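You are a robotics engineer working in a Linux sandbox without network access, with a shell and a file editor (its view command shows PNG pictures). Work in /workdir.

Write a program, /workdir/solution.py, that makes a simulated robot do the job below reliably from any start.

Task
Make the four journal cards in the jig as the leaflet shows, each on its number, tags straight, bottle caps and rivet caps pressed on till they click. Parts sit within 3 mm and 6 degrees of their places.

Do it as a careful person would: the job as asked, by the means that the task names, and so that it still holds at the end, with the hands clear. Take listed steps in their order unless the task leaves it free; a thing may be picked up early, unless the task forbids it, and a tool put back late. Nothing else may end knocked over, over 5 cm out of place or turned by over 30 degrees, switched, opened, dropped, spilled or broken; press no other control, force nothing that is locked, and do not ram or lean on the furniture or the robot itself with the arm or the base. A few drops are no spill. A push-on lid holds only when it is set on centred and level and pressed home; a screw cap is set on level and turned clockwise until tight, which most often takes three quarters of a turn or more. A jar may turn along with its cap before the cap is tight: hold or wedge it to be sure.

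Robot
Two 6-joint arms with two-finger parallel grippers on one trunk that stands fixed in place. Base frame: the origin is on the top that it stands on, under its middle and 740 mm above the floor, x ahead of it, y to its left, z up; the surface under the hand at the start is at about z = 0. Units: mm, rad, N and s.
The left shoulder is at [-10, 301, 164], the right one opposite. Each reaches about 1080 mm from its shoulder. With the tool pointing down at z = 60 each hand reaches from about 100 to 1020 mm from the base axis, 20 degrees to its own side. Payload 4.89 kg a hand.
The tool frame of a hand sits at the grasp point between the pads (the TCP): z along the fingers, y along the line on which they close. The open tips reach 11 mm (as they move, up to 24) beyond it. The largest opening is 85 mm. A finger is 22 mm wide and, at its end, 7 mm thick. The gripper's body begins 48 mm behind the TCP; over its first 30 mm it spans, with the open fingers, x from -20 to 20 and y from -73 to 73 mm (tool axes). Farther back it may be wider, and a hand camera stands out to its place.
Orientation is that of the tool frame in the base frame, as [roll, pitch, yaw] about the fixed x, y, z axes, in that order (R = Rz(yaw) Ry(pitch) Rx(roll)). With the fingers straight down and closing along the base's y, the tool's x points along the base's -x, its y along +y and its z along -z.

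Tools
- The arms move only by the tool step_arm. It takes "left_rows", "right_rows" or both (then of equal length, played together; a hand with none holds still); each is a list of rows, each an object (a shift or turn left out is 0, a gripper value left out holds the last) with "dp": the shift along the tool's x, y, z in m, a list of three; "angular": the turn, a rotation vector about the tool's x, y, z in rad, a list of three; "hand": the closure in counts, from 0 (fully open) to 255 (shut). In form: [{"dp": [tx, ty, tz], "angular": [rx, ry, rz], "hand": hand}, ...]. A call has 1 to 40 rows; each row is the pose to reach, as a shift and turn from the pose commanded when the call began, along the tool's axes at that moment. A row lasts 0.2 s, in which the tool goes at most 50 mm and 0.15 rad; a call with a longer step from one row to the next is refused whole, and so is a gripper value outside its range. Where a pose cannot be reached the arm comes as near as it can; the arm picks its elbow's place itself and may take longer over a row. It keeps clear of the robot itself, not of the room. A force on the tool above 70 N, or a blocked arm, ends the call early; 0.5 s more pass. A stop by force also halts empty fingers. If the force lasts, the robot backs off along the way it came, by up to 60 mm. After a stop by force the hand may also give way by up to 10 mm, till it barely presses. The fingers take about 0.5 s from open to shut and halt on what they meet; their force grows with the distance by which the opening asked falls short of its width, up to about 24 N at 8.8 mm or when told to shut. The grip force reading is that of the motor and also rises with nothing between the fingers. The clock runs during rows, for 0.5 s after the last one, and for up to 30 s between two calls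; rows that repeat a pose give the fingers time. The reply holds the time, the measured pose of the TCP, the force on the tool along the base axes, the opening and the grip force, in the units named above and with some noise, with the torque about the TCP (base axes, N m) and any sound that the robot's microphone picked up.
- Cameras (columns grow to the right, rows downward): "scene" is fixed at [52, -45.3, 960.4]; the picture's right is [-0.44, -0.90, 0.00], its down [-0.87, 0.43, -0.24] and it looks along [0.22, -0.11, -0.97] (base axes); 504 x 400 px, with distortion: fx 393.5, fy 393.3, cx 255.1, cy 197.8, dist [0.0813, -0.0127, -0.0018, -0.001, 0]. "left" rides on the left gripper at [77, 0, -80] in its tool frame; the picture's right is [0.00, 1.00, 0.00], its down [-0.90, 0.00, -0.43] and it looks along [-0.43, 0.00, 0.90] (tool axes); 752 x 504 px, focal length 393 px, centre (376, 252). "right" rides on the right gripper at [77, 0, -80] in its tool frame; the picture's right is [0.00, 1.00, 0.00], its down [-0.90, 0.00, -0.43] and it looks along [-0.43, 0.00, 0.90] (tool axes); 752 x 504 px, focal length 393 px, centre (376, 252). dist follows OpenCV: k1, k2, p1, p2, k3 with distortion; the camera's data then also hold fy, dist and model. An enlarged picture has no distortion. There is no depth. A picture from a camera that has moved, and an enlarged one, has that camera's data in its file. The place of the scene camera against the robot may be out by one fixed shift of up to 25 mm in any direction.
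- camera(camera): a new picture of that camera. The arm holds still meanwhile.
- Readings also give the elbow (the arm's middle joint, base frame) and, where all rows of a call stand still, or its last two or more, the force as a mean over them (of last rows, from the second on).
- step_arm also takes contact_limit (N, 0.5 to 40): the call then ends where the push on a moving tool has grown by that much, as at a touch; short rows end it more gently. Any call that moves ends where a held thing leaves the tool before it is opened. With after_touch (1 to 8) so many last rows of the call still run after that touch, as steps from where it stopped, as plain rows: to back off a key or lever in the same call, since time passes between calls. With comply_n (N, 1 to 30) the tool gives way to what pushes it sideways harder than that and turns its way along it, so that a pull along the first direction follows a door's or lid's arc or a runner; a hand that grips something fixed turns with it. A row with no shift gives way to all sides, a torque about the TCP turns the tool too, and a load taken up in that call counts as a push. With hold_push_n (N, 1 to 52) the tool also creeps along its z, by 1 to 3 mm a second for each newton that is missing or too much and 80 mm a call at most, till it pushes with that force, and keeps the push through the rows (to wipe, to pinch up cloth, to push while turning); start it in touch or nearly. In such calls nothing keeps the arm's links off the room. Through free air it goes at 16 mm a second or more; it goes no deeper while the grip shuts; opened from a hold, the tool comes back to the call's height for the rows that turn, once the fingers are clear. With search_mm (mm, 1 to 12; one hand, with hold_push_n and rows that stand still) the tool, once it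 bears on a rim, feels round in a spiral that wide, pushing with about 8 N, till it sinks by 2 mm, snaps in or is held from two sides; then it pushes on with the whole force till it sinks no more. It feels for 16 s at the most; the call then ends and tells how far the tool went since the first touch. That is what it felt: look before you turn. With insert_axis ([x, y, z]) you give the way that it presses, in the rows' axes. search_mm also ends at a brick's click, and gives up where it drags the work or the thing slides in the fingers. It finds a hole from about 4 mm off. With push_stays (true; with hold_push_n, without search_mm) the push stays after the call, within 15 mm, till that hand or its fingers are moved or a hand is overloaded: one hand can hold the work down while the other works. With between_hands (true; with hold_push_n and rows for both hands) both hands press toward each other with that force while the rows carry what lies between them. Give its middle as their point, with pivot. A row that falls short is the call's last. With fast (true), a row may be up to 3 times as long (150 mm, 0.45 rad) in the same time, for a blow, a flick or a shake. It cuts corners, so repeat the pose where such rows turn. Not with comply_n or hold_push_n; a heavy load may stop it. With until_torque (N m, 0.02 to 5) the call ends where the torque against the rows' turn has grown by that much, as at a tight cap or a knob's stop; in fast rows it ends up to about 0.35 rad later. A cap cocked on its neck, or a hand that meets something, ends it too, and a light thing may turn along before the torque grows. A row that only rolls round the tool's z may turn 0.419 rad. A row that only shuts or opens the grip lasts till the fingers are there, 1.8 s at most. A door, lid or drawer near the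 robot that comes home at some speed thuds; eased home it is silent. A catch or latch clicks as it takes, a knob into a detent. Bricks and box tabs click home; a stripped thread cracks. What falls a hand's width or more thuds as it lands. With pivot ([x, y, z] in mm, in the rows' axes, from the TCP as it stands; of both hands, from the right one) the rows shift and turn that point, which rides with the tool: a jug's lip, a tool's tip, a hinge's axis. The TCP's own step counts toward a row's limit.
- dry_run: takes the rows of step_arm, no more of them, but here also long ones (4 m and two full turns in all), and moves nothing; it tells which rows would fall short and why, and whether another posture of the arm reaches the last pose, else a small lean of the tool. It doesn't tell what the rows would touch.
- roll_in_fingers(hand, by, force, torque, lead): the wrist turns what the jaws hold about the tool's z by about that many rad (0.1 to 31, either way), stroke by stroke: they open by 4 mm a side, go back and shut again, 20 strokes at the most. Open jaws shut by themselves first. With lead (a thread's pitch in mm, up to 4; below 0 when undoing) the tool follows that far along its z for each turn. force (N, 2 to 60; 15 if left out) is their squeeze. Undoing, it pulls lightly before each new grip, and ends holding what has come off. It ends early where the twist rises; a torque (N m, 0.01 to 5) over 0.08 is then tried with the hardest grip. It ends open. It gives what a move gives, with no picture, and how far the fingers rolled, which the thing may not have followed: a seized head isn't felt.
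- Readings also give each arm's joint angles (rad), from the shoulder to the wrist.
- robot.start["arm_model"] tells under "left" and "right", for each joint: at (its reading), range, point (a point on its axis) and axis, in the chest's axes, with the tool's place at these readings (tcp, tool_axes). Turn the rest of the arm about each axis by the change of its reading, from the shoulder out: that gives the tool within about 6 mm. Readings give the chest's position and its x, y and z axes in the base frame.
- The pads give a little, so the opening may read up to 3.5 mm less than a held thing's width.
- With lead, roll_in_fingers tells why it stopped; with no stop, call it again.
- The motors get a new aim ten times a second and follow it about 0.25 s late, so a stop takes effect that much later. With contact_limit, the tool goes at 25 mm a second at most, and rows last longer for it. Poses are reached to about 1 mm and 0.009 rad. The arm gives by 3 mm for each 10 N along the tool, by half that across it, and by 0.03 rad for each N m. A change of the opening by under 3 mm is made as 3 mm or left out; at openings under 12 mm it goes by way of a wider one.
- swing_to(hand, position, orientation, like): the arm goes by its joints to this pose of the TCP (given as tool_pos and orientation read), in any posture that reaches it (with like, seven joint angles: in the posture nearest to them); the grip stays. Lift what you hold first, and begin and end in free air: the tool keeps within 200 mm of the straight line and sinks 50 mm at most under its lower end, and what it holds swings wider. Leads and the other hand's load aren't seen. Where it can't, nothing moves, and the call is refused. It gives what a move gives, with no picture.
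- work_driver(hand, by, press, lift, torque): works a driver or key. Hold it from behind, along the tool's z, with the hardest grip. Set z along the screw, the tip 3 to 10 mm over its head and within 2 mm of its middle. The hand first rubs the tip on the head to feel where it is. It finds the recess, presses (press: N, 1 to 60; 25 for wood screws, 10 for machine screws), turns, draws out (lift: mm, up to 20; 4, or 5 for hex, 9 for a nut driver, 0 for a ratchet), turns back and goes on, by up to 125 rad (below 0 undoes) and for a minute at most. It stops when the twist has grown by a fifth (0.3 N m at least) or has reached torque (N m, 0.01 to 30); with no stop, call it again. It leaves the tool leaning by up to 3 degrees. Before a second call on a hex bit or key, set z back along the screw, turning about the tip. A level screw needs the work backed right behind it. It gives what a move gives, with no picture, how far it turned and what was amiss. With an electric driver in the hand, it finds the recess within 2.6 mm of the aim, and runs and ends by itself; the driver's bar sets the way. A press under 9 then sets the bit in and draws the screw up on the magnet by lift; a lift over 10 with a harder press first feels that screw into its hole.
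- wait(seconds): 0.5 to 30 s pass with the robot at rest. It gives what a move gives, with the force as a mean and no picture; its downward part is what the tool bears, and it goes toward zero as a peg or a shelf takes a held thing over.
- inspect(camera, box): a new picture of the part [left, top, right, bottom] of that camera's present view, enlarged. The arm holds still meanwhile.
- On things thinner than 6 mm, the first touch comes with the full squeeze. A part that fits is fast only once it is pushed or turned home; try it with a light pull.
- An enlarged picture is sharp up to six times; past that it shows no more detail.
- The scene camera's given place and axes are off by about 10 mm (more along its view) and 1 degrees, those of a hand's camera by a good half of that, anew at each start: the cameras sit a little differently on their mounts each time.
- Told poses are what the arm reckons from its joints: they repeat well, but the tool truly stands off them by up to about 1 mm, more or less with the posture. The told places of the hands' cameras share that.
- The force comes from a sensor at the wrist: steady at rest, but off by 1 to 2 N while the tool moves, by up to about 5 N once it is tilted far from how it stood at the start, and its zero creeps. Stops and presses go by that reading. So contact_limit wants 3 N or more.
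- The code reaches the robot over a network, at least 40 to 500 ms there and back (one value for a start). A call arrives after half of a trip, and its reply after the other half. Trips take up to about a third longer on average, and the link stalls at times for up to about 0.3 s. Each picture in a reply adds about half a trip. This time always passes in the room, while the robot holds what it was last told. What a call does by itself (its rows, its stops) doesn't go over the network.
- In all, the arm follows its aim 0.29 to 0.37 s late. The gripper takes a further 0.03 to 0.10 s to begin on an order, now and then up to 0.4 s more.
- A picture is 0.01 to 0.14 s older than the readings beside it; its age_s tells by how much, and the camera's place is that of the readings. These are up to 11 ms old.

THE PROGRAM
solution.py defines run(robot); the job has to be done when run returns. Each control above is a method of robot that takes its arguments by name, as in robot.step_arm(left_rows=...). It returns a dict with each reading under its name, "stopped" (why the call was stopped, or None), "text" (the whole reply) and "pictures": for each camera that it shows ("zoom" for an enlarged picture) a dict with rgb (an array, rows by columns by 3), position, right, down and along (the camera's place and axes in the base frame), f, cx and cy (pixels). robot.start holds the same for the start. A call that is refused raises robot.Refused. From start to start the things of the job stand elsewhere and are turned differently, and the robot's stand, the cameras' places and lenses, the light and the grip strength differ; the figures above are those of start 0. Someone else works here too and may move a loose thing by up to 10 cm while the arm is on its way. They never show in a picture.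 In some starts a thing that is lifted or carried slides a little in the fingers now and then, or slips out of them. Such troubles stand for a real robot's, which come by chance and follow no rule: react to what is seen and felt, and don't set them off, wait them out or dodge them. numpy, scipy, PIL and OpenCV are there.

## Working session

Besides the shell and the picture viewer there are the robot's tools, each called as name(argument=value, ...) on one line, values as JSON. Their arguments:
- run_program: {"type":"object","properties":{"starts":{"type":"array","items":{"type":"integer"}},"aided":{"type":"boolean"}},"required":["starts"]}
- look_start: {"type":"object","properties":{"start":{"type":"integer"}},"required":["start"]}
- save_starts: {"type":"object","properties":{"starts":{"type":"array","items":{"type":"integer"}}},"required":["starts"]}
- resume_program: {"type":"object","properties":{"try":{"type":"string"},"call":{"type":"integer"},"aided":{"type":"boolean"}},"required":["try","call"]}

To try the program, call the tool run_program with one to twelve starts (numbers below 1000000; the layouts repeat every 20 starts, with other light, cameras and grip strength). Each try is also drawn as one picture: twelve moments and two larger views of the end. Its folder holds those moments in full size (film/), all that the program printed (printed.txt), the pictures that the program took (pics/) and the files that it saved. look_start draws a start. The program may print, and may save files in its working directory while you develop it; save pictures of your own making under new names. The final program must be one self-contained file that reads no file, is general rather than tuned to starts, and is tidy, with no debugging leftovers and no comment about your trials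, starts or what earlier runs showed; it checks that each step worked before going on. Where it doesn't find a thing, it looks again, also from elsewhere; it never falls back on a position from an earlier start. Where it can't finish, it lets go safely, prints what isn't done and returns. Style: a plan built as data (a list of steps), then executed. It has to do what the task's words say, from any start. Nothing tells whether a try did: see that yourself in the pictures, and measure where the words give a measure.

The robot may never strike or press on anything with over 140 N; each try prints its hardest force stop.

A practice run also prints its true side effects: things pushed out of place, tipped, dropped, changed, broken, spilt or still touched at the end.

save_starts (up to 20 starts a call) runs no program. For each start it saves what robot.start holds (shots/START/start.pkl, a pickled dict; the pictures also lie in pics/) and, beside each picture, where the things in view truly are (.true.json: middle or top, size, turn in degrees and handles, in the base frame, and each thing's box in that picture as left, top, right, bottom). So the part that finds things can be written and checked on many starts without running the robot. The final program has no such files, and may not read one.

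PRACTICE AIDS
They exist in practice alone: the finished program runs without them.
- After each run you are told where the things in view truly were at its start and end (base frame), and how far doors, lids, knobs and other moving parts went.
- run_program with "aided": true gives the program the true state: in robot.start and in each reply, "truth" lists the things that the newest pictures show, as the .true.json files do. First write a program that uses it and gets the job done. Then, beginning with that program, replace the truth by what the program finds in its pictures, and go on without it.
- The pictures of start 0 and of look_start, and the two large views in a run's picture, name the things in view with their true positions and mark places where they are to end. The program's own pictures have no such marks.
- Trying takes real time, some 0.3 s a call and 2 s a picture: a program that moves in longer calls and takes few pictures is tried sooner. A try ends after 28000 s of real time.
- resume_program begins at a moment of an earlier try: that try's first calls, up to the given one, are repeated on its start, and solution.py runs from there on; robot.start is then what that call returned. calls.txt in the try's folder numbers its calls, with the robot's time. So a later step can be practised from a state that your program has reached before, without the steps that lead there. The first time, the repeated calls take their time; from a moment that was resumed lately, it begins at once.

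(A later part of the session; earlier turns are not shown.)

```bash
cd /workdir && cat src/i_work.py
```

```text
# ---------------------------------------------------------------- the steps

RELEASE = 7.0
NUDGES = [(0.8, 0), (-0.8, 0), (0, 0.8), (0, -0.8)]
PRESS_FORCES = (20, 28, 36)
DRAG_PUSH = 4.5
ROUNDS = 20


@dataclass
class Step:
    """Put a part on the card with this number, or a card into its pocket."""
    kind: Kind
    number: int
    place: Pose             # in the frame of the card or pocket
    after: Kind = None      # what has to be on that card already
    label: object = None
    review: bool = False    # whether it has been done before, and is only made good if need be

    def __str__(self):
        return f'card {self.number}' if self.kind is CARD else f'{self.kind.name} on card {self.number}'

    @property
    def key(self):
        return self.kind, self.number


def card_step(number, review=False):
    return Step(CARD, number, Pose.flat(0, 0, POCKET.height), label=number, review=review)


class Fitter:
    """Carries out steps in a surveyed cell."""

    def __init__(self, cell):
        self.cell, self.planner = cell, Planner(cell)
        self.last_seen = {}

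    def base(self, step):
        return self.cell.pockets[step.number] if step.kind is CARD else self.cell.placed[CARD, step.number]

    def seat(self, step):
        return self.base(step).pose @ step.place

    def perform(self, step):
        """Do a step, trying again after mishaps; gives None or the reason why it is not done."""
        placed, review, reason = self.cell.placed, step.review, 'it could not be brought into a good hold'
        finish = {CAP: self.press, RIVET: self.press, TAG: self.straighten}.get(step.kind, lambda step: None)
        for _ in range(ROUNDS):
            for kind in (CARD, step.after) if step.after else ():
                if (kind, step.number) not in placed:
                    return f'the {kind.name} under it is missing'
            try:
                if step.key not in placed:
                    self.advance(step)
                elif review:
                    self.confirm(step)
                if step.key in placed:
                    return finish(step)
            except Missing as trouble:
                return str(trouble)
            except Trouble as trouble:
                reason = str(trouble)
                at_card = step.after and np.hypot(*(self.cell.active.pose.p - self.seat(step).p)[:2]) < 50
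                self.free_hand(step)
                if at_card:
                    self.perform(card_step(step.number, review=True))
        return reason

    def advance(self, step):
        """Bring a part for a step to its seat or, failing that, to where it can be taken better."""
        part = self.find(step)
        grasp = self.approach(step, part)
        if self.seated(step, part):
            self.cell.loose.remove(part)
            self.cell.placed[step.key] = part
        elif grasp.haul is not None:
            self.drag(part, grasp)
        else:
            self.take(part, grasp)
            if grasp.goal is None:
                self.lay_down(grasp.hand, step)
            else:
                self.put(grasp.hand, step, grasp.goal)

    def free_hand(self, step):
        """After a mishap: lay a held part down, note where a dropped one fell, and lift the fingers."""
        hand = self.cell.active
        for _ in range(3):
            with suppress(Trouble):
                if hand.load:
                    hand.check_grip()
                    self.lay_down(hand, step)
        if hand.load:
            part = self.let_go(hand)
            self.last_seen[part.kind, part.label] = part.pose.p
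        with suppress(Trouble):
            hand.rise()

    # ---- taking

    def find(self, step):
        """The nearest part for a step; one that has gone astray is looked for first."""
        seat, sort = self.seat(step).p, (step.kind, step.label)
        matches = [part for part in self.cell.loose if (part.kind, part.label) == sort]
        if not matches or sort in self.last_seen:
            stray = self.cell.search(*sort, self.last_seen.pop(sort, seat), everywhere=not matches)
            matches = [stray] if stray else matches
        if not matches:
            raise Missing(f'the {step.kind.name} cannot be found')
        return min(matches, key=lambda part: (part.put_off, np.linalg.norm(part.pose.p - seat)))

    def lose(self, part):
        self.cell.loose = [other for other in self.cell.loose if other is not part]
        self.last_seen[part.kind, part.label] = part.pose.p
        raise Trouble(f'the {part} is not where it was')

    def approach(self, step, part):
        """Hover over a part, ready to take it, and see exactly how it lies; gives the grasp."""
        cell = self.cell
        if part.rough and not cell.examine(part):
            self.lose(part)
        for _ in range(3):
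            if self.seated(step, part):
                return None
            before, grasp = part.pose, self.planner.choose(part, self.seat(step))
            self.planner.tried.append(part.pose @ grasp.hold.tool)
            shots = cell.view_twice(grasp.hand, part, self.planner.tried[-1], grasp.hold.opening)
            if not cell.locate(part, shots) or part.label != step.label:
                self.lose(part)
            if np.dot(part.pose.apart(before), [1, 30]) < 4:
                return grasp
            self.planner.tried.pop()
        raise Trouble(f'the {part} looks different each time')

    def pinch(self, hand, part, hold):
        """Come down over a part with open fingers and close them on it."""
        way, tool = HANDLING[part.kind], part.pose @ hold.tool
        above = tool.shifted(3 * UP)
        hand.settle(above.shifted(-(part.kind.height + 3) * tool.R[:, 2]))
        if hand.feel([above, tool.shifted(-4 * UP) if hold.grounded else tool], 4):
            if hand.pose.p[2] - tool.p[2] > 2.2:
                self.planner.bumped.append(tool)
                raise Trouble(f'the fingers met something on their way to the {part}')
            hand.play([hand.aim.shifted((tip_reach(hold.width) - tip_reach(hold.opening) - 0.4) * UP)] * 2)
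        hand.grip(hold.width - way.squeeze)
        if not -3 < hand.gap - hold.width < 2:
            hand.grip(hold.opening)
            raise Trouble(f'the fingers did not close squarely on the {part}')

    def take(self, part, grasp):
        hand = grasp.hand
        self.pinch(hand, part, grasp.hold)
        self.cell.loose.remove(part)
        hand.load, hand.hold = part, replace(grasp.hold, tool=part.pose.inverse() @ hand.pose)
        hand.rise()

    def drag(self, part, grasp):
        """Press lightly on a part with the shut fingertips and slide it along."""
        hand, tool = grasp.hand, part.pose @ grasp.hold.tool
        part.rough, slope = True, PAD_WIDTH / 2 * np.sin(part.pose.tilt)
        self.planner.hauls.append((part.middle, grasp.haul))
        hand.settle(tool.shifted((4 + slope) * UP))
        idle = hand.force[2]
        if not hand.feel([tool.shifted(-(5 + slope) * UP)], 4) or abs(hand.pose.p[2] - tool.p[2]) > 2.5 + slope:
            raise Trouble(f'the fingertips did not come down on the {part}')
        start, count = hand.pose.p, round(np.linalg.norm(grasp.haul) / 6)
        for _ in range(count):
            pressed = hand.aim.shifted(np.clip((hand.force[2] - idle - DRAG_PUSH) / STIFFNESS, -2.5, 2.5) * UP)
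            ahead = pressed.shifted(grasp.haul / count)
            if hand.play([pressed, pressed, *line(pressed, ahead, 4), ahead, ahead], contact_limit=12):
                break
        part.pose = part.pose.shifted(at_height(hand.pose.p - start, 0))
        hand.rise()

    # ---- putting

    def gauge(self, hand, shot):
        """Measure how the part sits in the fingers; gives how far over its seat the fingertips will stop it."""
        part, way, expected = hand.load, HANDLING[hand.load.kind], hand.carried
        starts, trials = [(0, LEVEL, 0), (0, TILTED, 0.09), (0, LOOSE, 0.18)], []
        if part.kind is RIVET:
            starts = [(shift, LEVEL, abs(shift) / 200) for shift in (0, 3, -3, 6, -6)]
        for shift, slack, doubt in starts:
            part.pose = expected.shifted(at_height(shift * hand.pose.R[:, 0], 0))
            trials.append((fit(part, [shot], slack, 5 if slack is LOOSE else 2.5) - doubt, part.pose))
        share, part.pose = max(trials, key=lambda trial: trial[0])
        if share > 0.35:
            hand.hold.tool = part.pose.inverse() @ hand.pose
        slid = np.linalg.norm((hand.pose.R.T @ (part.pose.p - expected.p))[::2])
        stop = tips_below(hand.pose, hand.hold.width, part.pose.p[2]) - way.room
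        if share < 0.35 or part.pose.tilt > 10 * DEG or stop > way.lead - 0.7 or part.kind is RIVET and slid > 2:
            raise Trouble(f'the {part} sits askew in the fingers')
        return stop

    def lower(self, hand, tool, lead, end):
        """Come straight down to a height over a pose, or till something is felt; gives the height reached."""
        hand.settle(tool.shifted((lead + 3) * UP))
        hand.feel([tool.shifted(end * UP)], 4.5, 0.8)
        return hand.pose.p[2] - tool.p[2]

    def let_go(self, hand):
        part, hand.load = hand.load, None
        part.pose = hand.carried
        hand.grip(hand.hold.width + RELEASE)
        return part

    def lay_down(self, hand, step):
        """Set the held part down on a free spot, to be taken afresh."""
        tool = self.planner.landing(hand, self.seat(step))
        self.cell.travel(hand, hovering(tool))
        if self.lower(hand, tool, 12, -6) > 10:
            self.planner.blocked.append(tool.p)
            raise Trouble(f'there is no room to lay the {hand.load} down')
        part = self.let_go(hand)
        part.rough, part.put_off = True, -1
        self.cell.loose.append(part)
        hand.rise()

    def put(self, hand, step, goal):
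        """Set the held part on its seat; a cap is let go just above where it would begin to click."""
        cell, way, base, earlier = self.cell, HANDLING[step.kind], self.base(step), self.seat(step)
        shots = cell.view_twice(hand, base, earlier @ goal @ hand.hold.tool)
        if not cell.pin_down(base, shots) and base.kind is CARD:
            raise Trouble(f'the {base} cannot be made out')
        shot = shots[-1]
        for offset in [(0, 0), (earlier.p - self.seat(step).p)[:2], *NUDGES]:
            engaged = max(way.engaged, self.gauge(hand, shot) + 0.5)
            held = hand.carried
            hold = hand.hold.tool if step.kind is CARD else Pose.flat(*held.p, held.yaw).inverse() @ hand.pose
            tool = (self.seat(step) @ goal @ hold).shifted([*offset, 0])
            hand.heard = ''
            if self.lower(hand, tool, way.lead, way.loose + 0.6 if way.loose else -1.5) < engaged:
                break
            hand.rise()
            shot = hand.shoot(frame(hand.load, hand.carried))
        else:
            raise Trouble(f'the {hand.load} does not go down into its place')
        part = cell.placed[step.key] = self.let_go(hand)
        part.pose = (self.seat(step) @ goal).shifted(way.loose * UP)
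        if not self.glance(hand, step):
            self.confirm(step)

    # ---- checking and finishing

    def seated(self, step, part, within=4.0):
        """Whether a part sits on its seat; a tag on its post may still have to be turned straight."""
        off = self.seat(step).inverse() @ part.pose
        pin, rim = np.array([TAG_HOLE * (part.kind is TAG), 0, 0]), part.kind.rims[..., :3]
        raised = (off @ rim - rim)[..., 2] - HANDLING[part.kind].loose / 2
        return (np.hypot(*(off @ pin - pin)[:2]) < within and np.abs(raised).max() < 2.6
                and abs(off.yaw) < {CARD: 4, TAG: 30}.get(part.kind, 360) * DEG and off.tilt < 8 * DEG)

    def glance(self, hand, step):
        """Lift the fingers off a part; tells whether it plainly sits on its seat."""
        part = self.cell.placed[step.key]
        hand.rise()
        share = fit(part, [hand.shoot(frame(part))], LEVEL, 2, self.cell.cover(part))
        return share > 0.55 and self.seated(step, part, 1.8)

    def confirm(self, step):
        """Look at a placed part from two sides; if it is off its seat, it counts as loose again."""
        cell, part = self.cell, self.cell.placed[step.key]
        found = cell.examine(part)
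        if found and self.seated(step, part):
            return
        del cell.placed[step.key]
        if not found:
            self.lose(part)
        cell.loose.append(part)
        part.put_off = -1
        raise Trouble(f'the {part} did not settle in its place')

    def straighten(self, step):
        """Turn a tag about its post till it lies straight; gives None once it does."""
        cell, part = self.cell, self.cell.placed[step.key]
        post = Pose.flat(TAG_HOLE, 0, 0)
        for tolerance in (3, 3.5, 4, 5):
            skew = wrap(self.seat(step).yaw - part.pose.yaw)
            if abs(skew) < tolerance * DEG:
                return None
            grasp = self.planner.best(part, [Place(self.seat(step))], np.inf, True)
            if grasp.hand is None:
                break
            hand = grasp.hand
            cell.travel(hand, hovering(part.pose @ grasp.hold.tool), grasp.hold.opening)
            self.pinch(hand, part, grasp.hold)
            swing = part.pose @ post @ spun(skew) @ (part.pose @ post).inverse()
            hand.play(line(hand.aim, swing @ hand.aim, 1) + [swing @ hand.aim] * 2)
            hand.grip(grasp.hold.width + RELEASE)
            part.pose = swing @ part.pose
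            if not self.glance(hand, step):
                self.confirm(step)
        return 'it is not straight'

    def press(self, step):
        """Press a cap home with the shut fingertips; gives None once it has clicked."""
        cell, part = self.cell, self.cell.placed[step.key]
        clicked = 'snap' in cell.active.heard
        hand, tool = self.planner.presser(part, self.seat(step))
        for force in PRESS_FORCES:
            hand.heard = ''
            cell.travel(hand, hovering(tool), 0)
            hand.settle(tool.shifted(5 * UP), 0.8)
            hand.feel([tool.shifted(-(3 + force / 2) * UP)], force)
            hand.rise()
            if clicked or 'snap' in hand.heard:
                part.pose, hand.heard = Pose(self.seat(step).p, part.pose.R), ''
                return None
        self.confirm(step)
        return 'it did not click'


NUMBERS = (8, 5, 3, 9)
COLOURS = ('yellow', 'white', 'orange', 'pink')
TAG_PLACE = Pose.flat(TAG_POST[0] - TAG_HOLE, TAG_POST[1], 3)
PLAN = [
    *(card_step(n) for n in NUMBERS),
    *(Step(DAISY, n, Pose.flat(*DAISY_POST, 3), CARD, colour) for n, colour in zip(NUMBERS, COLOURS)),
    *(Step(CAP, n, Pose.flat(*DAISY_POST, 6), DAISY) for n in NUMBERS),
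    *(Step(TAG, n, TAG_PLACE, CARD) for n in NUMBERS),
    *(Step(RIVET, n, Pose.flat(*TAG_POST, 6), TAG) for n in NUMBERS),
    *(step for n in NUMBERS for step in (card_step(n, review=True), Step(TAG, n, TAG_PLACE, CARD, review=True)))]


def run(robot):
    cell = Cell(robot)
    try:
        cell.survey()
        fitter = Fitter(cell)
        faults = {str(step): fitter.perform(step) for step in PLAN}
    except Trouble as trouble:
        faults = {'all four cards': str(trouble)}
    with suppress(Trouble):
        cell.park(cell.active)
    for step, fault in faults.items():
        if fault:
            print(f'Not done: {step} ({fault}).')
    if not any(faults.values()):
        print('All four cards are made.')
```

```bash
cd /workdir && cat src/hh_plan.py
```

```text
# ---------------------------------------------------------------- choosing hand and hold

@dataclass
class Place:
    """Somewhere to set a part down."""
    pose: Pose
    cost: float = 0.0
    room: float = 0.0       # for the fingertips below it
    loose: float = 0.0      # how far above it the part comes to rest
    drop: float = 7.0       # from how high the part may be let go
    onward: dict = field(default_factory=dict)      # the costs of tipping it further from there, by its tilt


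@dataclass
class Grasp:
    cost: float
    hand: Hand = None
    hold: Hold = None
    goal: Pose = None       # the part's pose in the frame of its seat; None if it is laid down on the way
    picking: float = np.inf     # the share of the cost that comes of getting at the part
    haul: np.ndarray = None     # if it is not lifted: the way along which the shut fingertips drag it


class Planner:
    """Finds the ways in which the arms can get at the parts."""

    def __init__(self, cell):
        self.cell = cell
        self.bases = np.array([hand.arm.base for hand in cell.hands]), 170      # balls in which no part is left
        self.tried = []         # tool poses from which parts have been taken
        self.bumped = []        # tool poses that the fingers could not come down to
        self.blocked = []       # spots where there was no room to lay a part down
        self.hauls = []         # where parts have been dragged from, and which way

    @staticmethod
    def fingering(hold, tools, obstacles):
        """The cost of closing the fingers on a part in each of these poses; infinite where they do not fit."""
        balls = np.vstack([hand_balls(gap)[1] for gap in (hold.opening, hold.width)])
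        distances = obstacles.distance(np.vstack([tool @ balls[:, :3] for tool in tools]))
        room = (distances.reshape(len(tools), -1) - balls[:, 3]).min(axis=1)
        if hold.grounded:
            return np.where(room > -1, 6 * (room > 2.5), np.inf)
        return np.where(room > 0.5, 3 * np.maximum(0, 1.8 - room), np.inf)

    def wariness(self, tool):
        """The cost of a pose that is like those tried before, or like those in which the fingers met something."""
        repeats = sum(np.dot(tool.apart(other), [1, 30]) < 12 for other in self.tried)
        bumps = sum(tool.apart(other)[0] < 15 and abs(tool.R[:, 1] @ other.R[:, 1]) > 0.9 for other in self.bumped)
        return 1.5 * repeats + 3 * bumps

    def strain(self, hand, tools, gaps, without):
        """The cost of working in each of these poses; infinite where the arm does not fit."""
        obstacles = self.cell.obstacles(hand, self.cell.near(tools[0].p, 260, without))
        room = np.full((2, len(tools)), np.inf)
        for gap, lift, share in [(gap, 2, 0) for gap in gaps] + [(gaps[0], LIFT, share) for share in (0, 0.35, 0.9)]:
            open_yet = np.flatnonzero((room[0] > 1) & (room[1] > -4))
            if len(open_yet):
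                poses = [tools[k].shifted(lift * UP + share * (hovering(tools[k]).p - tools[k].p)) for k in open_yet]
                room[:, open_yet] = np.minimum(room[:, open_yet], hand.clearance(poses, gap, obstacles))
        fingers, rest = room
        cost = 3 * np.maximum(0, 2 - fingers) + np.maximum(0, 24 - rest) / 8 + 2 * np.maximum(0, -rest)
        return np.where((fingers > 1) & (rest > -4), cost + (hand is not self.cell.active) / 2, np.inf)

    def onward(self, part, place, tilt):
        """For each spin, the cost of getting at a part that lies tilted at a place, so as to tip it toward upright."""
        if tilt not in place.onward:
            holds = [hold for hold in HOLDS[part.kind]
                     if hold.before == tilt > hold.after and hold.grounded != bool(place.room)]
            poses = [place.pose @ spin @ part.kind.stance(tilt) for spin in HANDLING[part.kind].spins]
            costs = np.min([self.strain(hand, [pose @ hold.tool for pose in poses], (hold.opening,), part)
                            for hold in holds[:4] for hand in self.cell.hands if hand.aligned], axis=0)
            place.onward[tilt] = np.minimum(costs.min() if tilt == np.pi else costs, 15)
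        return place.onward[tilt]

    def setting(self, hand, part, hold, place):
        """The tool poses that set a held part down at a place, one for each spin, and their costs."""
        down = part.kind.stance(hold.after) @ spun(-hold.spin) @ hold.tool
        lift = max(place.loose, tips_below(down, hold.width, -place.room))
        tools = [place.pose @ spin @ down.shifted(lift * UP) for spin in HANDLING[part.kind].spins]
        if lift > place.drop or place.room and 0 < hold.after < np.pi:
            return tools, np.full(len(tools), np.inf)
        costs = place.cost + self.strain(hand, tools, (hold.width + RELEASE,), part)
        return tools, costs + (self.onward(part, place, hold.after) if hold.after >= np.pi / 2 else 0)

    def best(self, part, places, limit, direct):
        """The cheapest grasp, under a limit, that gets a part to one of these places."""
        way, best = HANDLING[part.kind], Grasp(limit)
        spins, weight = way.spins, 2 if direct else 1
        resting = min(part.kind.restings, key=lambda tilt: abs(tilt - part.pose.tilt))
        obstacles = Obstacles(self.cell.near(part.pose.p, 110, part))
        for hold in HOLDS[part.kind]:
            if weight * hold.cost + min(place.cost for place in places) >= best.cost:
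                break
            if hold.before != resting or direct and resting:
                continue
            picks = [part.pose @ spin @ hold.tool for spin in spins]
            closing = weight * hold.cost + self.fingering(hold, picks, obstacles)
            if closing.min() >= best.cost:
                continue
            closing += [self.wariness(tool) for tool in picks]
            for hand in (hand for hand in self.cell.hands if hand.aligned):
                picking = closing + self.strain(hand, picks, (hold.opening, hold.width), part)
                for place in places:
                    if picking.min() + place.cost >= best.cost:
                        break
                    puts, putting = self.setting(hand, part, hold, place)
                    first, last = (np.nan_to_num([hand.arm.joints(tool)[5] for tool in tools])
                                   for tools in (picks, puts))
                    costs = ((picking + 0.1 * np.abs(first - hand.angles[5]))[:, None] + putting
                             + 0.1 * np.abs(first[:, None] - last) - way.loyalty * np.eye(len(spins)))
                    i, j = np.unravel_index(costs.argmin(), costs.shape)
                    if costs[i, j] < best.cost:
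                        chosen = replace(hold, tool=spins[i] @ hold.tool, spin=hold.spin + spins[i].yaw)
                        goal = spins[j] @ spins[i].inverse() if direct else None
                        best = Grasp(costs[i, j], hand, chosen, goal, picking[i])
        return best

    def direct(self, part, seat, limit):
        way = HANDLING[part.kind]
        return self.best(part, [Place(seat, 0, way.room, way.loose, way.engaged - 1.2)], limit, True)

    def spots(self, part, seat):
        """Free places from which a part could go on to its seat, the best first."""
        cell, kind = self.cell, part.kind
        spots = [Place(pose @ spun(angle), room=7) for other, pose in cell.stands if other is kind
                 for angle in ((0,) if kind.round else (0, np.pi))]
        grid = [Pose.flat(x, seat.p[1] + y, 0, -np.pi / 2) for x in range(150, 490, 20) for y in range(-240, 300, 30)]
        others = Obstacles([*cell.tall, *cell.solids(part)[1:]], self.bases)
        room = others.distance(np.array([pose.p + 4 * UP for pose in grid])) - kind.radius
        for pose in sorted(itertools.compress(grid, room > 22), key=lambda pose: np.linalg.norm(pose.p - seat.p)):
            if all(np.linalg.norm(pose.p - spot.pose.p) > 90 for spot in spots if not spot.room):
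                spots.append(Place(pose))
        taken = [(thing.pose.p, min(thing.kind.radius, 25)) for thing in cell.loose if thing is not part]
        taken += [(point, 0) for point in self.blocked]
        spots = [spot for spot in spots if all(np.hypot(*(spot.pose.p - point)[:2]) > radius + min(kind.radius, 25) + 5
                                               for point, radius in taken)]
        for spot in spots:
            spot.cost = self.direct(Thing(kind, spot.pose), seat, 6 if kind is RIVET else 30).cost
        return sorted(spots, key=lambda spot: spot.cost)

    def outlets(self, part):
        """The ways along which a part can slide to where it lies flat and is easy to get at, with their costs."""
        cell, rim = self.cell, part.pose @ part.kind.rims[[0, -1], ::2, :3].reshape(-1, 3)
        foot = at_height(part.middle, rim[:, 2].min())
        solids = cell.near(foot, 200, part)
        below = [solid for solid in solids if solid.pose.p[2] + solid.size[2] < foot[2] + 2] or [TABLE]
        floor, others = Obstacles(below), Obstacles([*cell.tall, *(s for s in solids if s not in below)], self.bases)
        headings = np.arange(8) * np.pi / 4 if part.kind.round else part.pose.yaw + np.array([0, np.pi])
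        axes = [pointing(heading, lean * DEG) for heading in headings for lean in (0, 12, 24)]
        needed, outlets = np.minimum(2, others.distance(rim) - 0.7), []
        for direction in (turn(angle * DEG)[:, 0] for angle in range(0, 360, 15)):
            repeats = sum(np.linalg.norm(start - foot) < 15 and way @ direction > 0.7 * np.linalg.norm(way)
                          for start, way in self.hauls)
            for length in (20, 40, 60, 80, 100, 120):
                if any((others.distance(rim + (length - back) * direction) < needed).any() for back in range(0, 20, 4)):
                    break
                way = length * direction
                shadow = (rim + way) * [1, 1, 0] + foot[2] * UP
                overhang = floor.distance(shadow) > 2
                free = others.distance(shadow + UP).min()
                askew = overhang.any() != overhang.all() or free < 3
                tips = foot + way + 3 * UP
                tools = [Pose(tips - tip_reach(0) * R[:, 2] + PAD_WIDTH / 2 * abs(R[2, 0]) * UP, R) for R in axes]
                gaps = HANDLING[part.kind].width + 8,
                cost = min(self.strain(hand, tools, gaps, part).min() for hand in cell.hands if hand.aligned)
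                cost = min(cost, 12) + length / 40 + max(0, 20 - free) / 3
                outlets.append((cost + 6 * askew + 4 * overhang.any() + 6 * repeats, way))
        return sorted(outlets, key=lambda outlet: outlet[0])[:12]

    def touches(self, hand, part, ways):
        """Steep poses that put the lowest edge of the shut fingertips on a part and have room along these ways."""
        highest = (part.pose @ part.kind.rims[..., :3])[..., 2].max()
        top = at_height(part.middle, min(highest, part.middle[2] + part.kind.height / 2 / abs(np.cos(part.pose.tilt))))
        tips = np.array(list(itertools.product((-11, 11), (-PAD_THICKNESS, PAD_THICKNESS), [tip_reach(0)])))
        obstacles = self.cell.obstacles(hand, self.cell.near(top, 260, part) + solids_of(part)[1:])
        dice = np.random.default_rng(len(self.tried))
        angles = dice.uniform([-np.pi, 0, -np.pi], [np.pi, LEANS[-1], np.pi], (1200, 3))
        for spread in (0.2, 0.1, 0.05, 0.0):
            tools = []
            angles[:, 1] = np.clip(angles[:, 1], 0, LEANS[-1])
            for heading, lean, roll in angles:
                axes = pointing(heading, lean) @ turn(roll)
                weights = np.exp(-tips @ axes[2] / 1.5)
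                tools.append(Pose(top - axes @ np.average(tips, axis=0, weights=weights), axes))
            fingers, rest = np.min([hand.clearance([tool.shifted(way + 2 * UP) for tool in tools], 0, obstacles)
                                    for way in ways], axis=0)
            order = np.argsort(5 * angles[:, 1] - np.minimum(np.minimum(8 * fingers, rest), 25))[:30]
            angles = np.repeat(angles[order], 10, axis=0) + dice.normal(0, spread, (300, 3))
        return [tools[k] for k in order]

    def haul(self, part):
        """The grasp in which the shut fingertips press on a part in a nook and drag it out."""
        best, outlets = Grasp(np.inf), self.outlets(part)
        for hand in (hand for hand in self.cell.hands if hand.aligned and outlets):
            touches = [tool for shares in ((0,), (0, 0.5, 1))
                       for tool in self.touches(hand, part, np.outer(shares, outlets[0][1]))]
            for cost, way in outlets:
                tools = [tool.shifted(-1.5 * way / np.linalg.norm(way)) for tool in touches]
                costs = cost + np.max([self.strain(hand, [tool.shifted(share * way) for tool in tools], (0,), part)
                                       for share in (0, 0.3, 0.6, 1)], axis=0)
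                if costs.min() < best.cost:
                    hold = Hold(part.pose.inverse() @ tools[costs.argmin()], part.pose.tilt, part.pose.tilt, False, 0)
                    best = Grasp(costs.min(), hand, hold, haul=way)
        return best

    def choose(self, part, seat):
        """The grasp that takes a part to its seat or, if that is awkward, to a spot on the way."""
        way = HANDLING[part.kind]
        grasp = self.direct(part, seat, way.detour + 6)
        if grasp.hand is None:
            spots = self.spots(part, seat)
            relay = self.best(part, spots, np.inf, False) if spots else Grasp(np.inf)
            awkwardness = relay.picking - TILT_COST * part.pose.tilt
            if awkwardness > way.awkward:
                haul = self.haul(part)
                relay = haul if haul.cost + way.awkward / 2 < awkwardness else relay
            grasp = self.direct(part, seat, relay.cost + way.detour) if relay.haul is None else relay
            grasp = grasp if grasp.hand else relay
        if grasp.hand is None:
            part.rough, part.put_off = True, part.put_off + 1
            raise Trouble(f'neither hand can get at the {part}')
        return grasp

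    def landing(self, hand, seat):
        """The tool pose in which the held part is best laid down."""
        options = [option for spot in self.spots(hand.load, seat)
                   for option in zip(*self.setting(hand, hand.load, hand.hold, spot)) if np.isfinite(option[1])]
        if not options:
            raise Trouble(f'there is no free spot for the {hand.load}')
        return min(options, key=lambda option: option[1] + 0.3 * hand.effort(option[0]))[0]

    def presser(self, part, seat):
        """The hand and the pose in which its shut fingertips rest on a cap that is home."""
        options = []
        for hand, lean in itertools.product(self.cell.hands, (0, 6, -6, 12, -12)):
            axes = [pointing(heading * DEG, lean * DEG) for heading in range(0, 360, 15)]
            tools = [Pose(seat @ [0, 0, part.kind.height] - tip_reach(0) * R[:, 2], R) for R in axes]
            options += [(cost + abs(lean) + 0.3 * hand.effort(tool), hand, tool)
                        for cost, tool in zip(self.strain(hand, tools, (0,), part), tools) if np.isfinite(cost)]
        if not options:
            raise Trouble(f'neither hand can press the {part}')
        return min(options, key=lambda option: option[0])[1:]
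```

```bash
cd /workdir && cat src/d_room.py && cat dev/off.py && cat dev/t_d.py && cat dev/dbg.py | head -150
```

```text
# ---------------------------------------------------------------- obstacles

@dataclass(eq=False)
class Solid:
    """A box or upright cylinder; its pose sits in the middle of its foot."""
    pose: Pose
    size: tuple
    round: bool = False


def block(low, high):
    low, high = np.array(low, float), np.array(high, float)
    return Solid(Pose(at_height((low + high) / 2, low[2])), high - low)


def solids_of(thing):
    """The solids that a thing is made of."""
    pose, kind = thing.pose, thing.kind
    solids = [Solid(pose, kind.size, kind.round)]
    if kind is CARD:
        solids += [Solid(pose @ Pose.flat(*post, CARD.height), POST_SIZE, True) for post in (DAISY_POST, TAG_POST)]
    if kind is POCKET:
        for sx, sy in itertools.product((-1, 1), repeat=2):
            solids += [Solid(pose @ Pose.flat(sx * 40.4, sy * 30.3, 0), (15.8, 3.6, GUIDE_HEIGHT)),
                       Solid(pose @ Pose.flat(sx * 46.4, sy * 24.3, 0), (3.8, 15.6, GUIDE_HEIGHT))]
    return solids


def beyond(one, two):
    """The signed distance from a square corner, given those from its two faces."""
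    return np.sqrt(np.maximum(one, 0) ** 2 + np.maximum(two, 0) ** 2) + np.minimum(np.maximum(one, two), 0)


class Obstacles:
    """Distances to a set of solids and balls."""

    def __init__(self, solids, balls=None):
        axes, half = np.array([s.pose.R for s in solids]), np.array([s.size for s in solids], float) / 2
        middles = np.array([s.pose @ [0, 0, s.size[2] / 2] for s in solids])
        self.axes = axes.transpose(2, 0, 1).astype(np.float32)
        self.origin = np.einsum('sj,sjk->ks', middles, axes)[..., None].astype(np.float32)
        self.bend = (half[:, :1] * [[s.round] for s in solids]).astype(np.float32)
        self.half = half.T[..., None].astype(np.float32)
        self.balls = balls

    def distance(self, points):
        x, y, z = np.abs(self.axes @ points.T.astype(np.float32) - self.origin) - self.half
        solid = beyond(beyond(x + self.bend, y + self.bend) - self.bend, z).min(axis=0)
        return np.minimum(solid, (cdist(points, self.balls[0]) - self.balls[1]).min(axis=1)) if self.balls else solid
import glob, json, pickle, sys, time
exec(''.join(open(f).read() for f in sorted(glob.glob('/workdir/src/*.py'))))
np.set_printoptions(precision=2, suppress=True, linewidth=200)
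class FakeRobot:
    def __init__(s, k=0): s.start = pickle.load(open(f'/workdir/shots/{k%40}/start.pkl', 'rb'))
def loadshot(name, gap=85, hand=None, correction=None):
    name = name.replace('.png', '')
    j = json.load(open(name+'.json')); j['rgb'] = cv2.imread(name+'.png')[..., ::-1]
    hand = hand or Hand(FakeRobot(), 'left'); hand.gap = gap
    if correction is not None: hand.correction = correction
    s = Shot(j, hand, []); s.blockers = hand.blockers(s.told @ CAMERA_MOUNT.inverse()); return s
def canvas(shot, k=1, gamma=1.0):
    im = (255*(shot.rgb[..., ::-1]/255)**gamma).astype(np.uint8)
    return cv2.resize(im, None, fx=k, fy=k, interpolation=cv2.INTER_CUBIC)
def dots(im, shot, P, col=(0, 255, 0), k=1, r=1):
    for u, v in (shot.project(np.reshape(P, (-1, 3)))+.5)*k-.5: cv2.circle(im, (int(round(u)), int(round(v))), r, col, -1)
def draw(im, shot, thing, col=(0, 255, 0), k=1, r=0):
    P = thing.pose @ shot.outline(thing.kind, thing.pose)[:, :3]; ok = shot.shows(P)
    dots(im, shot, P[ok], col, k, r); dots(im, shot, P[~ok], (0, 0, 255), k, r)
def sheet(ims, cols, out='/workdir/tmp/a.png', w=None):
    if w: ims = [cv2.resize(i, (w, w*i.shape[0]//i.shape[1]), interpolation=cv2.INTER_AREA) for i in ims]
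    while len(ims) % cols: ims.append(ims[0]*0)
    cv2.imwrite(out, np.vstack([np.hstack(ims[i:i+cols]) for i in range(0, len(ims), cols)]))
CAL0 = nudge(np.array([-0.61, -1.56, -8.94, 0.00336, 0.00439, 0.00723]))
def loadstate(run, only=None):
    st = pickle.load(open(f'/workdir/runs/{run}/state.pkl', 'rb'))
    hands = {s: Hand(FakeRobot(int(run.split('start')[1])), s) for s in ('left', 'right')}
    for s, h in hands.items(): h.correction = Pose(*st['cal'][s][:2]); h.white = st['cal'][s][2]; h.gap = 85
    shots = []
    files = sorted(glob.glob(f'/workdir/runs/{run}/pics/*_zoom.png'), key=lambda f: int(f.split('/')[-1].split('_')[0]))
    st['files'] = files
    for k, d in enumerate(st['shots']):
        if only is not None and k not in only: shots.append(None); continue
        if d['rgb'] is None: d['rgb'] = cv2.imread(files[k])[..., ::-1]
        p, R = d['told']; h = hands[d['side']]; h.gap = d.get('gap', 85)
        s = Shot(dict(rgb=d['rgb'], position=p, right=R[:, 0], down=R[:, 1], along=R[:, 2], f=d['f'], cx=d['middle'][0]+.5, cy=d['middle'][1]+.5), h, [])
        s.blockers = h.blockers(s.told @ CAMERA_MOUNT.inverse()); shots.append(s)
    return st, hands, shots
def drawsolid(im, s, so, col=(255, 0, 255), k=1):
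    p, R, size, _ = so; P = Pose(p, R); h = np.array(size, float)/2
    if max(size) > 1000: return
    c = loop([(h[0], h[1]), (-h[0], h[1]), (-h[0], -h[1]), (h[0], -h[1])], size[2], 4)[:, :3]
    dots(im, s, P @ c, col, k, 0)
KINDS = {k.name: k for k in (CARD, TAG, DAISY, CAP, RIVET, POCKET)}
def loadcell(k, path=None):
    st = pickle.load(open(path or f"/workdir/runs/{'019' if k < 12 else '020'}_start{k}/survey.pkl", 'rb'))
    cell = Cell(FakeRobot(k))
    solids = [Solid(Pose(p, R), size, r) for p, R, size, r in st['solids']]
    cell.tall, cell.low, cell.tiles = solids[:st['ntall']], solids[st['ntall']:], st['tiles']
    if path is None: cell.tall = (list(MAST) if isinstance(MAST, (list, tuple)) else [MAST]) + cell.tall[1:]
    if path is None: cell.tall[-1].pose.p[1] += 80
    for n, p, R, label in st['things']:
        t = Thing(KINDS[n], Pose(p, R), label)
        if n == 'rivet cap' and path is None: t.pose.p[2] = max(s.pose.p[2]+s.size[2] for s in cell.low if s.size[0] > 100 and (np.abs(s.pose.inverse() @ p)[:2] < np.array(s.size[:2])/2).all())
        if n == 'pocket': cell.pockets[label] = t
        else: cell.loose.append(t)
    for h in cell.hands:
        h.aligned = True; h.aim = h.pose = h.home; h.angles = h.arm.joints(h.home)
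    return cell
def show(g, part):
    if g.hand is None: return None
    t = part.pose @ g.hold.tool
    return f"{g.cost:.1f} {g.hand.side} lean {180-t.tilt/DEG:.0f} cam {'up' if t.R[2,0]>0 else 'down'} yaw {t.yaw/DEG:.0f} x {g.hold.tool.p[0]:.0f} open {g.hold.opening:.0f} depth {-tips_below(t, g.hold.width, part.pose.p[2]):.1f} {'direct' if g.goal else 'HAUL %s' % g.haul if g.haul is not None else 'RELAY %d>%d' % (g.hold.before/DEG, g.hold.after/DEG)}"
def fixcell(cell, k):
    l = cell.tall[len(MAST)+1]; l.size = (l.size[0], 424, l.size[2])
    cell.tall[len(MAST)].pose.p[1] -= WALL_GAP
    b = cell.tall[len(MAST)+2]; b.pose.p[0] = 726 + b.size[0]/2
    for p in cell.loose:
        if HANDLING[p.kind].stand: cell.stands.append((p.kind, p.pose))
    for kk, x, y in ((4,273,-435),(13,287,-638),(15,225,-402),(17,244,-420),(19,249,-427)):
        cell.loose = [p for p in cell.loose if not (kk == k and p.kind is RIVET and np.hypot(p.pose.p[0]-x, p.pose.p[1]-y) < 5)]
    if k == 15: cell.loose.append(Thing(RIVET, Pose.flat(612,-435,0)))
    for p in cell.loose:
        if k == 7 and np.hypot(p.pose.p[0]-445, p.pose.p[1]+522) < 5: p.pose.p[1] = -525
        for kk, x, y in ((2,431,-503),(19,511,-418)):
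            if kk == k and np.hypot(p.pose.p[0]-x, p.pose.p[1]-y) < 5: p.pose = p.pose @ RIVET.stance(np.pi)
# t_d.py RUN nsteps_done kindname shots x,y,z
exec(open('/workdir/dev/off.py').read())
def scene(run, done):
    k=int(run.split('start')[1]); cell = loadcell(k, f'/workdir/runs/{run}/survey.pkl')
    for p in cell.loose:
        if HANDLING[p.kind].stand: cell.stands.append((p.kind, p.pose))
    f = Fitter(cell)
    for step in PLAN[:done]:
        part = f.find(step); cell.loose.remove(part); part.pose = f.seat(step); cell.placed[step.key] = part
    return cell, f, PLAN[done], f.find(PLAN[done])
def simulate(f, step, part, n=5):
    seat=f.seat(step)
    for _ in range(n):
        t1 = time.time()
        try: g = f.planner.choose(part, seat)
        except Trouble as e: print('   FAIL', e, f'{time.time()-t1:.1f}s'); break
        print(f"   {part.pose.p.round()} t{part.pose.tilt/DEG:.0f} {show(g, part)} {time.time()-t1:.1f}s", flush=True)
        if g.goal: break
        if g.haul is not None: part.pose = part.pose.shifted(g.haul); continue
        g.hand.load, g.hand.hold = part, g.hold
        tool = f.planner.landing(g.hand, seat); g.hand.load = None
        print(f"      put lean {180-tool.tilt/DEG:.0f} cam {'up' if tool.R[2,0]>0 else 'down'} yaw {tool.yaw/DEG:.0f}")
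        P = tool @ g.hold.tool.inverse()
        if g.hold.after < 1.5 and g.hold.before: P = Pose.flat(*P.p[:2], 0, P.yaw)
        part.pose = P
if __name__ == '__main__':
  for a in sys.argv[1:]:
    run, done, idx, p = a.split(':'); idx=eval(idx)
    cell, f, step, part = scene(run, int(done))
    st, hands, shots = loadstate(run, idx); shots=[shots[i] for i in idx]
    part.pose = Pose(np.array(eval(p), float)); part.rough=True
    t=time.time(); print(a, cell.locate(part, shots), part, part.pose.p, part.pose.R[:, 2], f'{time.time()-t:.1f}s')
    cell.loose.remove(part)
    print('   sightings', [(q.pose.p.round().tolist()) for q in cell.sightings(shots[0], part.kind, part.pose.p, 55, True) if cell.is_new(q, shots[0])]); cell.loose.append(part)
    simulate(f, step, part)

import pickle, time, traceback, sys
_run = run
INJECT = {}; BUDGET = (1900, 3000)
def run(robot):
    np.set_printoptions(precision=2, suppress=True, linewidth=200)
    log = open('log.txt', 'w'); G = globals(); state = dict(n=0, t=0, cell=None, truth=None); shots = []; known = {}
    def say(*a): print(f"[{state['n']} {state['t']:.0f}s]", *a, file=log, flush=True)
    def fmt(P): return f'{P.p} yaw {P.yaw/DEG:.1f} tilt {np.arccos(np.clip(P.R[2, 2], -1, 1))/DEG:.1f}'
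    def tfmt(t): return f"{t['name']} {t['centre']} yaw {t['yaw']} tilt {t.get('tilt')}"
    def truth_near(p, name=''):
        ts = [t for t in state['truth'] or [] if 'centre' in t and name.split()[0] in t['name']]
        return ' TRUE ' + tfmt(min(ts, key=lambda t: np.linalg.norm(t['centre'] - p))) if ts else ''
    class Spy:
        start, Refused = robot.start, robot.Refused
        def step_arm(s, **k):
            if state['n'] > BUDGET[0] or time.time() - t > BUDGET[1]: raise SystemError('budget')
            h = state['cell'].active; key = f'{h.side}_rows'
            if state.get('fuse') is not None and h.load and key in k and 'contact_limit' not in k:
                if state['fuse'] < len(k[key]):
                    rows = k[key][:state['fuse'] + 1]; way = HANDLING[h.load.kind]; state['fuse'] = None
                    rows[max(0, len(rows) - 2)]['hand'] = int(255 * (1 - (h.hold.width + 5) / OPEN))
                    robot.step_arm(**{key: rows}); state['n'] += 2
                    r = robot.step_arm(**{key: [dict(hand=int(255 * (1 - (h.hold.width - way.squeeze) / OPEN)))] * 2})
                    say('   INJECTED drop of', h.load, 'at', r[f'{h.side}_tool_pos'], r.get('heard', '')); state['fresh'] = h.load.kind.name
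                    return {**r, 'stopped': 'injected'}
                state['fuse'] -= len(k[key])
            r = robot.step_arm(**k); state['n'] += 1; state['t'] = r['time_s']
            if r['stopped'] and 'as much as was asked' not in r['stopped']: say('   STOP', r['stopped'][:200])
            if r.get('heard'): say('   heard', r['heard'])
            for l in r['text'].split('\n'):
                if 'out of reach' in l: say('   ', l[:220])
            return r
        def inspect(s, **k):
            state['n'] += 1; r = robot.inspect(**k); state['truth'] = r.get('truth')
            if state.get('fresh'):
                p = state['cell'].active.pose.p
                for x in state['truth'] or []:
                    if state['fresh'].split()[0] in x['name'] and 'centre' in x and x['centre'] != known.get(tuple(x['centre'])): say('   LANDED', tfmt(x), x['foot_top_z'])
                state['fresh'] = None
            for x in state['truth'] or []:
                if 'centre' in x: known[tuple(x['centre'])] = x['centre']
            return r
        def __getattr__(s, name):
            def call(**k):
                state['n'] += 1; return getattr(robot, name)(**k)
            return call
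    def wrapm(owner, name, after=None, before=None):
        if owner is not None and not hasattr(owner, name): return
        old = G[name] if owner is None else getattr(owner, name)
        def new(*a, **k):
            b = before(*a, **k) if before else None
            r = old(*a, **k)
            if after: after(r, b, *a, **k)
            return r
        G.__setitem__(name, new) if owner is None else setattr(owner, name, new)
    def init(s, *a):
        Exception.__init__(s, *a); h = state['cell'].active; say('!! TROUBLE', type(s).__name__, *a, '| gap', h.gap, 'at', h.pose.p); state['troubles'] = state.get('troubles', 0) + 1
    Trouble.__init__ = init
    def keep(s, b, h, *a):
        s.index = len(shots)
        shots.append(dict(rgb=None, told=(s.told.p, s.told.R), f=s.focal, middle=s.middle, side=h.side, gap=h.gap, tool=(h.pose.p, h.pose.R),
                          load=h.load and (h.load.kind.name, h.carried.p, h.carried.R), n=state['n'], truth=state['truth']))
    wrapm(Hand, 'shoot', keep)
    fits = []
    def onfit(r, b, t, sh, slack, *a):
        state['fit'] = r; fits.append((t.kind.name, [s.index for s in sh], slack, t.pose.p, t.pose.R, r, sys._getframe(2).f_code.co_name))
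    wrapm(None, 'fit', onfit)
    def dump(name):
        c = state['cell']
        pickle.dump(dict(shots=shots, fits=fits, cal={h.side: (h.correction.p, h.correction.R, h.white) for h in c.hands}, tiles=c.tiles, ntall=len(c.tall),
                         things=[(t.kind.name, t.pose.p, t.pose.R, t.label) for t in c.loose + list(c.pockets.values()) + list(c.placed.values())],
                         solids=[(s.pose.p, s.pose.R, s.size, s.round) for s in c.tall + c.low]), open(name, 'wb'))
    wrapm(Cell, '__init__', lambda r, b, c, *a: state.update(cell=c))
    wrapm(Cell, 'align', lambda r, b, c, h, j, o: say('align', h.side, h.aligned, h.correction.p, rotvec(h.correction.R)*1000, fmt(j.pose)))
    wrapm(Cell, 'survey', lambda r, b, c: (dump('survey.pkl'), say('survey', [sum(p.kind is k for p in c.loose) for k in HANDLING], [p.pose.p[:2].round().tolist() for p in c.loose if p.kind is RIVET])))
    wrapm(Cell, 'search', lambda r, b, *a, **k: say('  search found', r, fmt(r.pose), truth_near(r.pose.p, r.kind.name), 'shot', len(shots)-1) if r else say('  search failed'))
    wrapm(Cell, 'locate', lambda r, b, c, p, s: say('  locate', r, p, fmt(p.pose), 'was', b.p, 'shares', sorted([round(float(f[5]), 2) for f in fits[b.k:]])[::-1][:3], len(fits) - b.k, 'shots', [x.index for x in s], truth_near(p.pose.p, p.kind.name)),
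          lambda c, p, s: (lambda P: (setattr(P, 'k', len(fits)), P)[1])(Pose(p.pose.p, p.pose.R)))
    wrapm(Fitter, 'perform', lambda r, b, f, s: r and say('== FAILED', s, r), lambda f, s: say('==', s, 'review' * s.review))
    def chosen(g, b, pl, part, seat):
        t = part.pose @ g.hold.tool
        say('  choose', g.hand.side, f"cost {g.cost:.1f} lean {180-t.tilt/DEG:.0f} cam {'up' if t.R[2,0]>0 else 'down'} yaw {t.yaw/DEG:.0f} depth {-tips_below(t, g.hold.width, part.pose.p[2]):.1f} at {g.hold.tool.p[0]:.0f} open {g.hold.opening:.0f}",
            'grounded' * g.hold.grounded, 'direct' if g.goal else f'HAUL {g.haul}' if g.haul is not None else f'RELAY {g.hold.before/DEG:.0f}>{g.hold.after/DEG:.0f}', part.pose.p, f'cpu {time.process_time()-b:.1f}')
    wrapm(Planner, 'choose', chosen, lambda *a: time.process_time())
    wrapm(Planner, 'landing', lambda r, b, pl, h, s: say('  landing', fmt(r @ h.hold.tool.inverse())))
    wrapm(Fitter, 'pinch', lambda r, b, f, h, *a: say('  pinched gap', h.gap))
    wrapm(Fitter, 'drag', lambda r, b, f, p, g: say('  dragged', g.haul, 'to', p.pose.p))
    wrapm(Cell, 'pin_down', lambda r, b, c, t, s: say('  base', t, fmt(t.pose), 'moved', t.pose.p - b.p, 'share', round(float(r), 2), 'shots', [x.index for x in s]), lambda c, t, s: t.pose)
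    wrapm(Cell, 'find_back_wall', lambda r, b, c: say('back wall', c.tall[len(MAST)+2].pose.p[0] - c.tall[len(MAST)+2].size[0]/2, 'side', c.tall[len(MAST)].pose @ [-200, 0, 0], 'leaflet', c.tall[len(MAST)+1].pose @ [-LEAFLET_LENGTH/2, 0, 10], 'shot', len(shots)-1))
    def gauged(r, b, f, h, shot):
        say('  gauge d_tool', h.pose.R.T @ (h.carried.p - b.p), 'rot', h.pose.R.T @ rotvec(h.carried.R @ b.R.T)/DEG, 'shares', [round(float(x[5]), 2) for x in fits[b.k:]], 'shot', shot.index, 'carried', fmt(h.carried), truth_near(h.carried.p, h.load.kind.name))
    wrapm(Fitter, 'gauge', gauged, lambda f, h, s: (lambda P: (setattr(P, 'k', len(fits)), P)[1])(h.carried))
    wrapm(Hand, 'settle', lambda r, b, h, t, *a: state.update(settled=(h.pose.p - t.p, state['n'] - b)), lambda *a: state['n'])
    wrapm(Hand, 'feel', lambda r, b, h, t, lim, *a: say('  feel', lim, r, 'settled', *state['settled'], 'end', h.pose.p - t[-1].p, 'z', h.pose.p[2], 'F', h.force))
    wrapm(Fitter, 'seated', lambda r, b, f, s, p, *a: np.linalg.norm(f.seat(s).p - p.pose.p) < 25 and say('  seated', r, fmt(f.seat(s).inverse() @ p.pose), 'share', round(float(state['fit']), 2), 'shot', len(shots)-1, truth_near(p.pose.p, p.kind.name)))
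    dice, done = np.random.default_rng(), set()
    def arm(r, b, f, part, grasp):
        key = state['step'].key; state['fuse'] = None
        if key not in done and dice.random() < INJECT.get(part.kind.name, 0): state['fuse'] = int(dice.integers(0, 20))
        done.add(key)
    wrapm(Fitter, 'take', arm); wrapm(Fitter, 'advance', None, lambda f, s: state.update(step=s, fuse=None))
    t = time.time()
    try:
        _run(Spy())
        if 'truth' in robot.start:
            c = state['cell']; c.viewpoints = []; mid = np.mean([p.pose.p for p in c.pockets.values()], axis=0)
            s = c.look(mid, np.array([90, 110]), 330); c.park(c.active)
            for x in state['truth']:
                if 'centre' in x and np.abs(x['centre'] - mid)[:2].max() < 125: say('END', tfmt(x), x['foot_top_z'])
    except SystemError: say('BUDGET EXCEEDED'); print('budget exceeded')
    except Exception: say(traceback.format_exc()); raise
    finally:
        dump('state.pkl')
        print('troubles', state.get('troubles', 0), 'real', round(time.time()-t))
```

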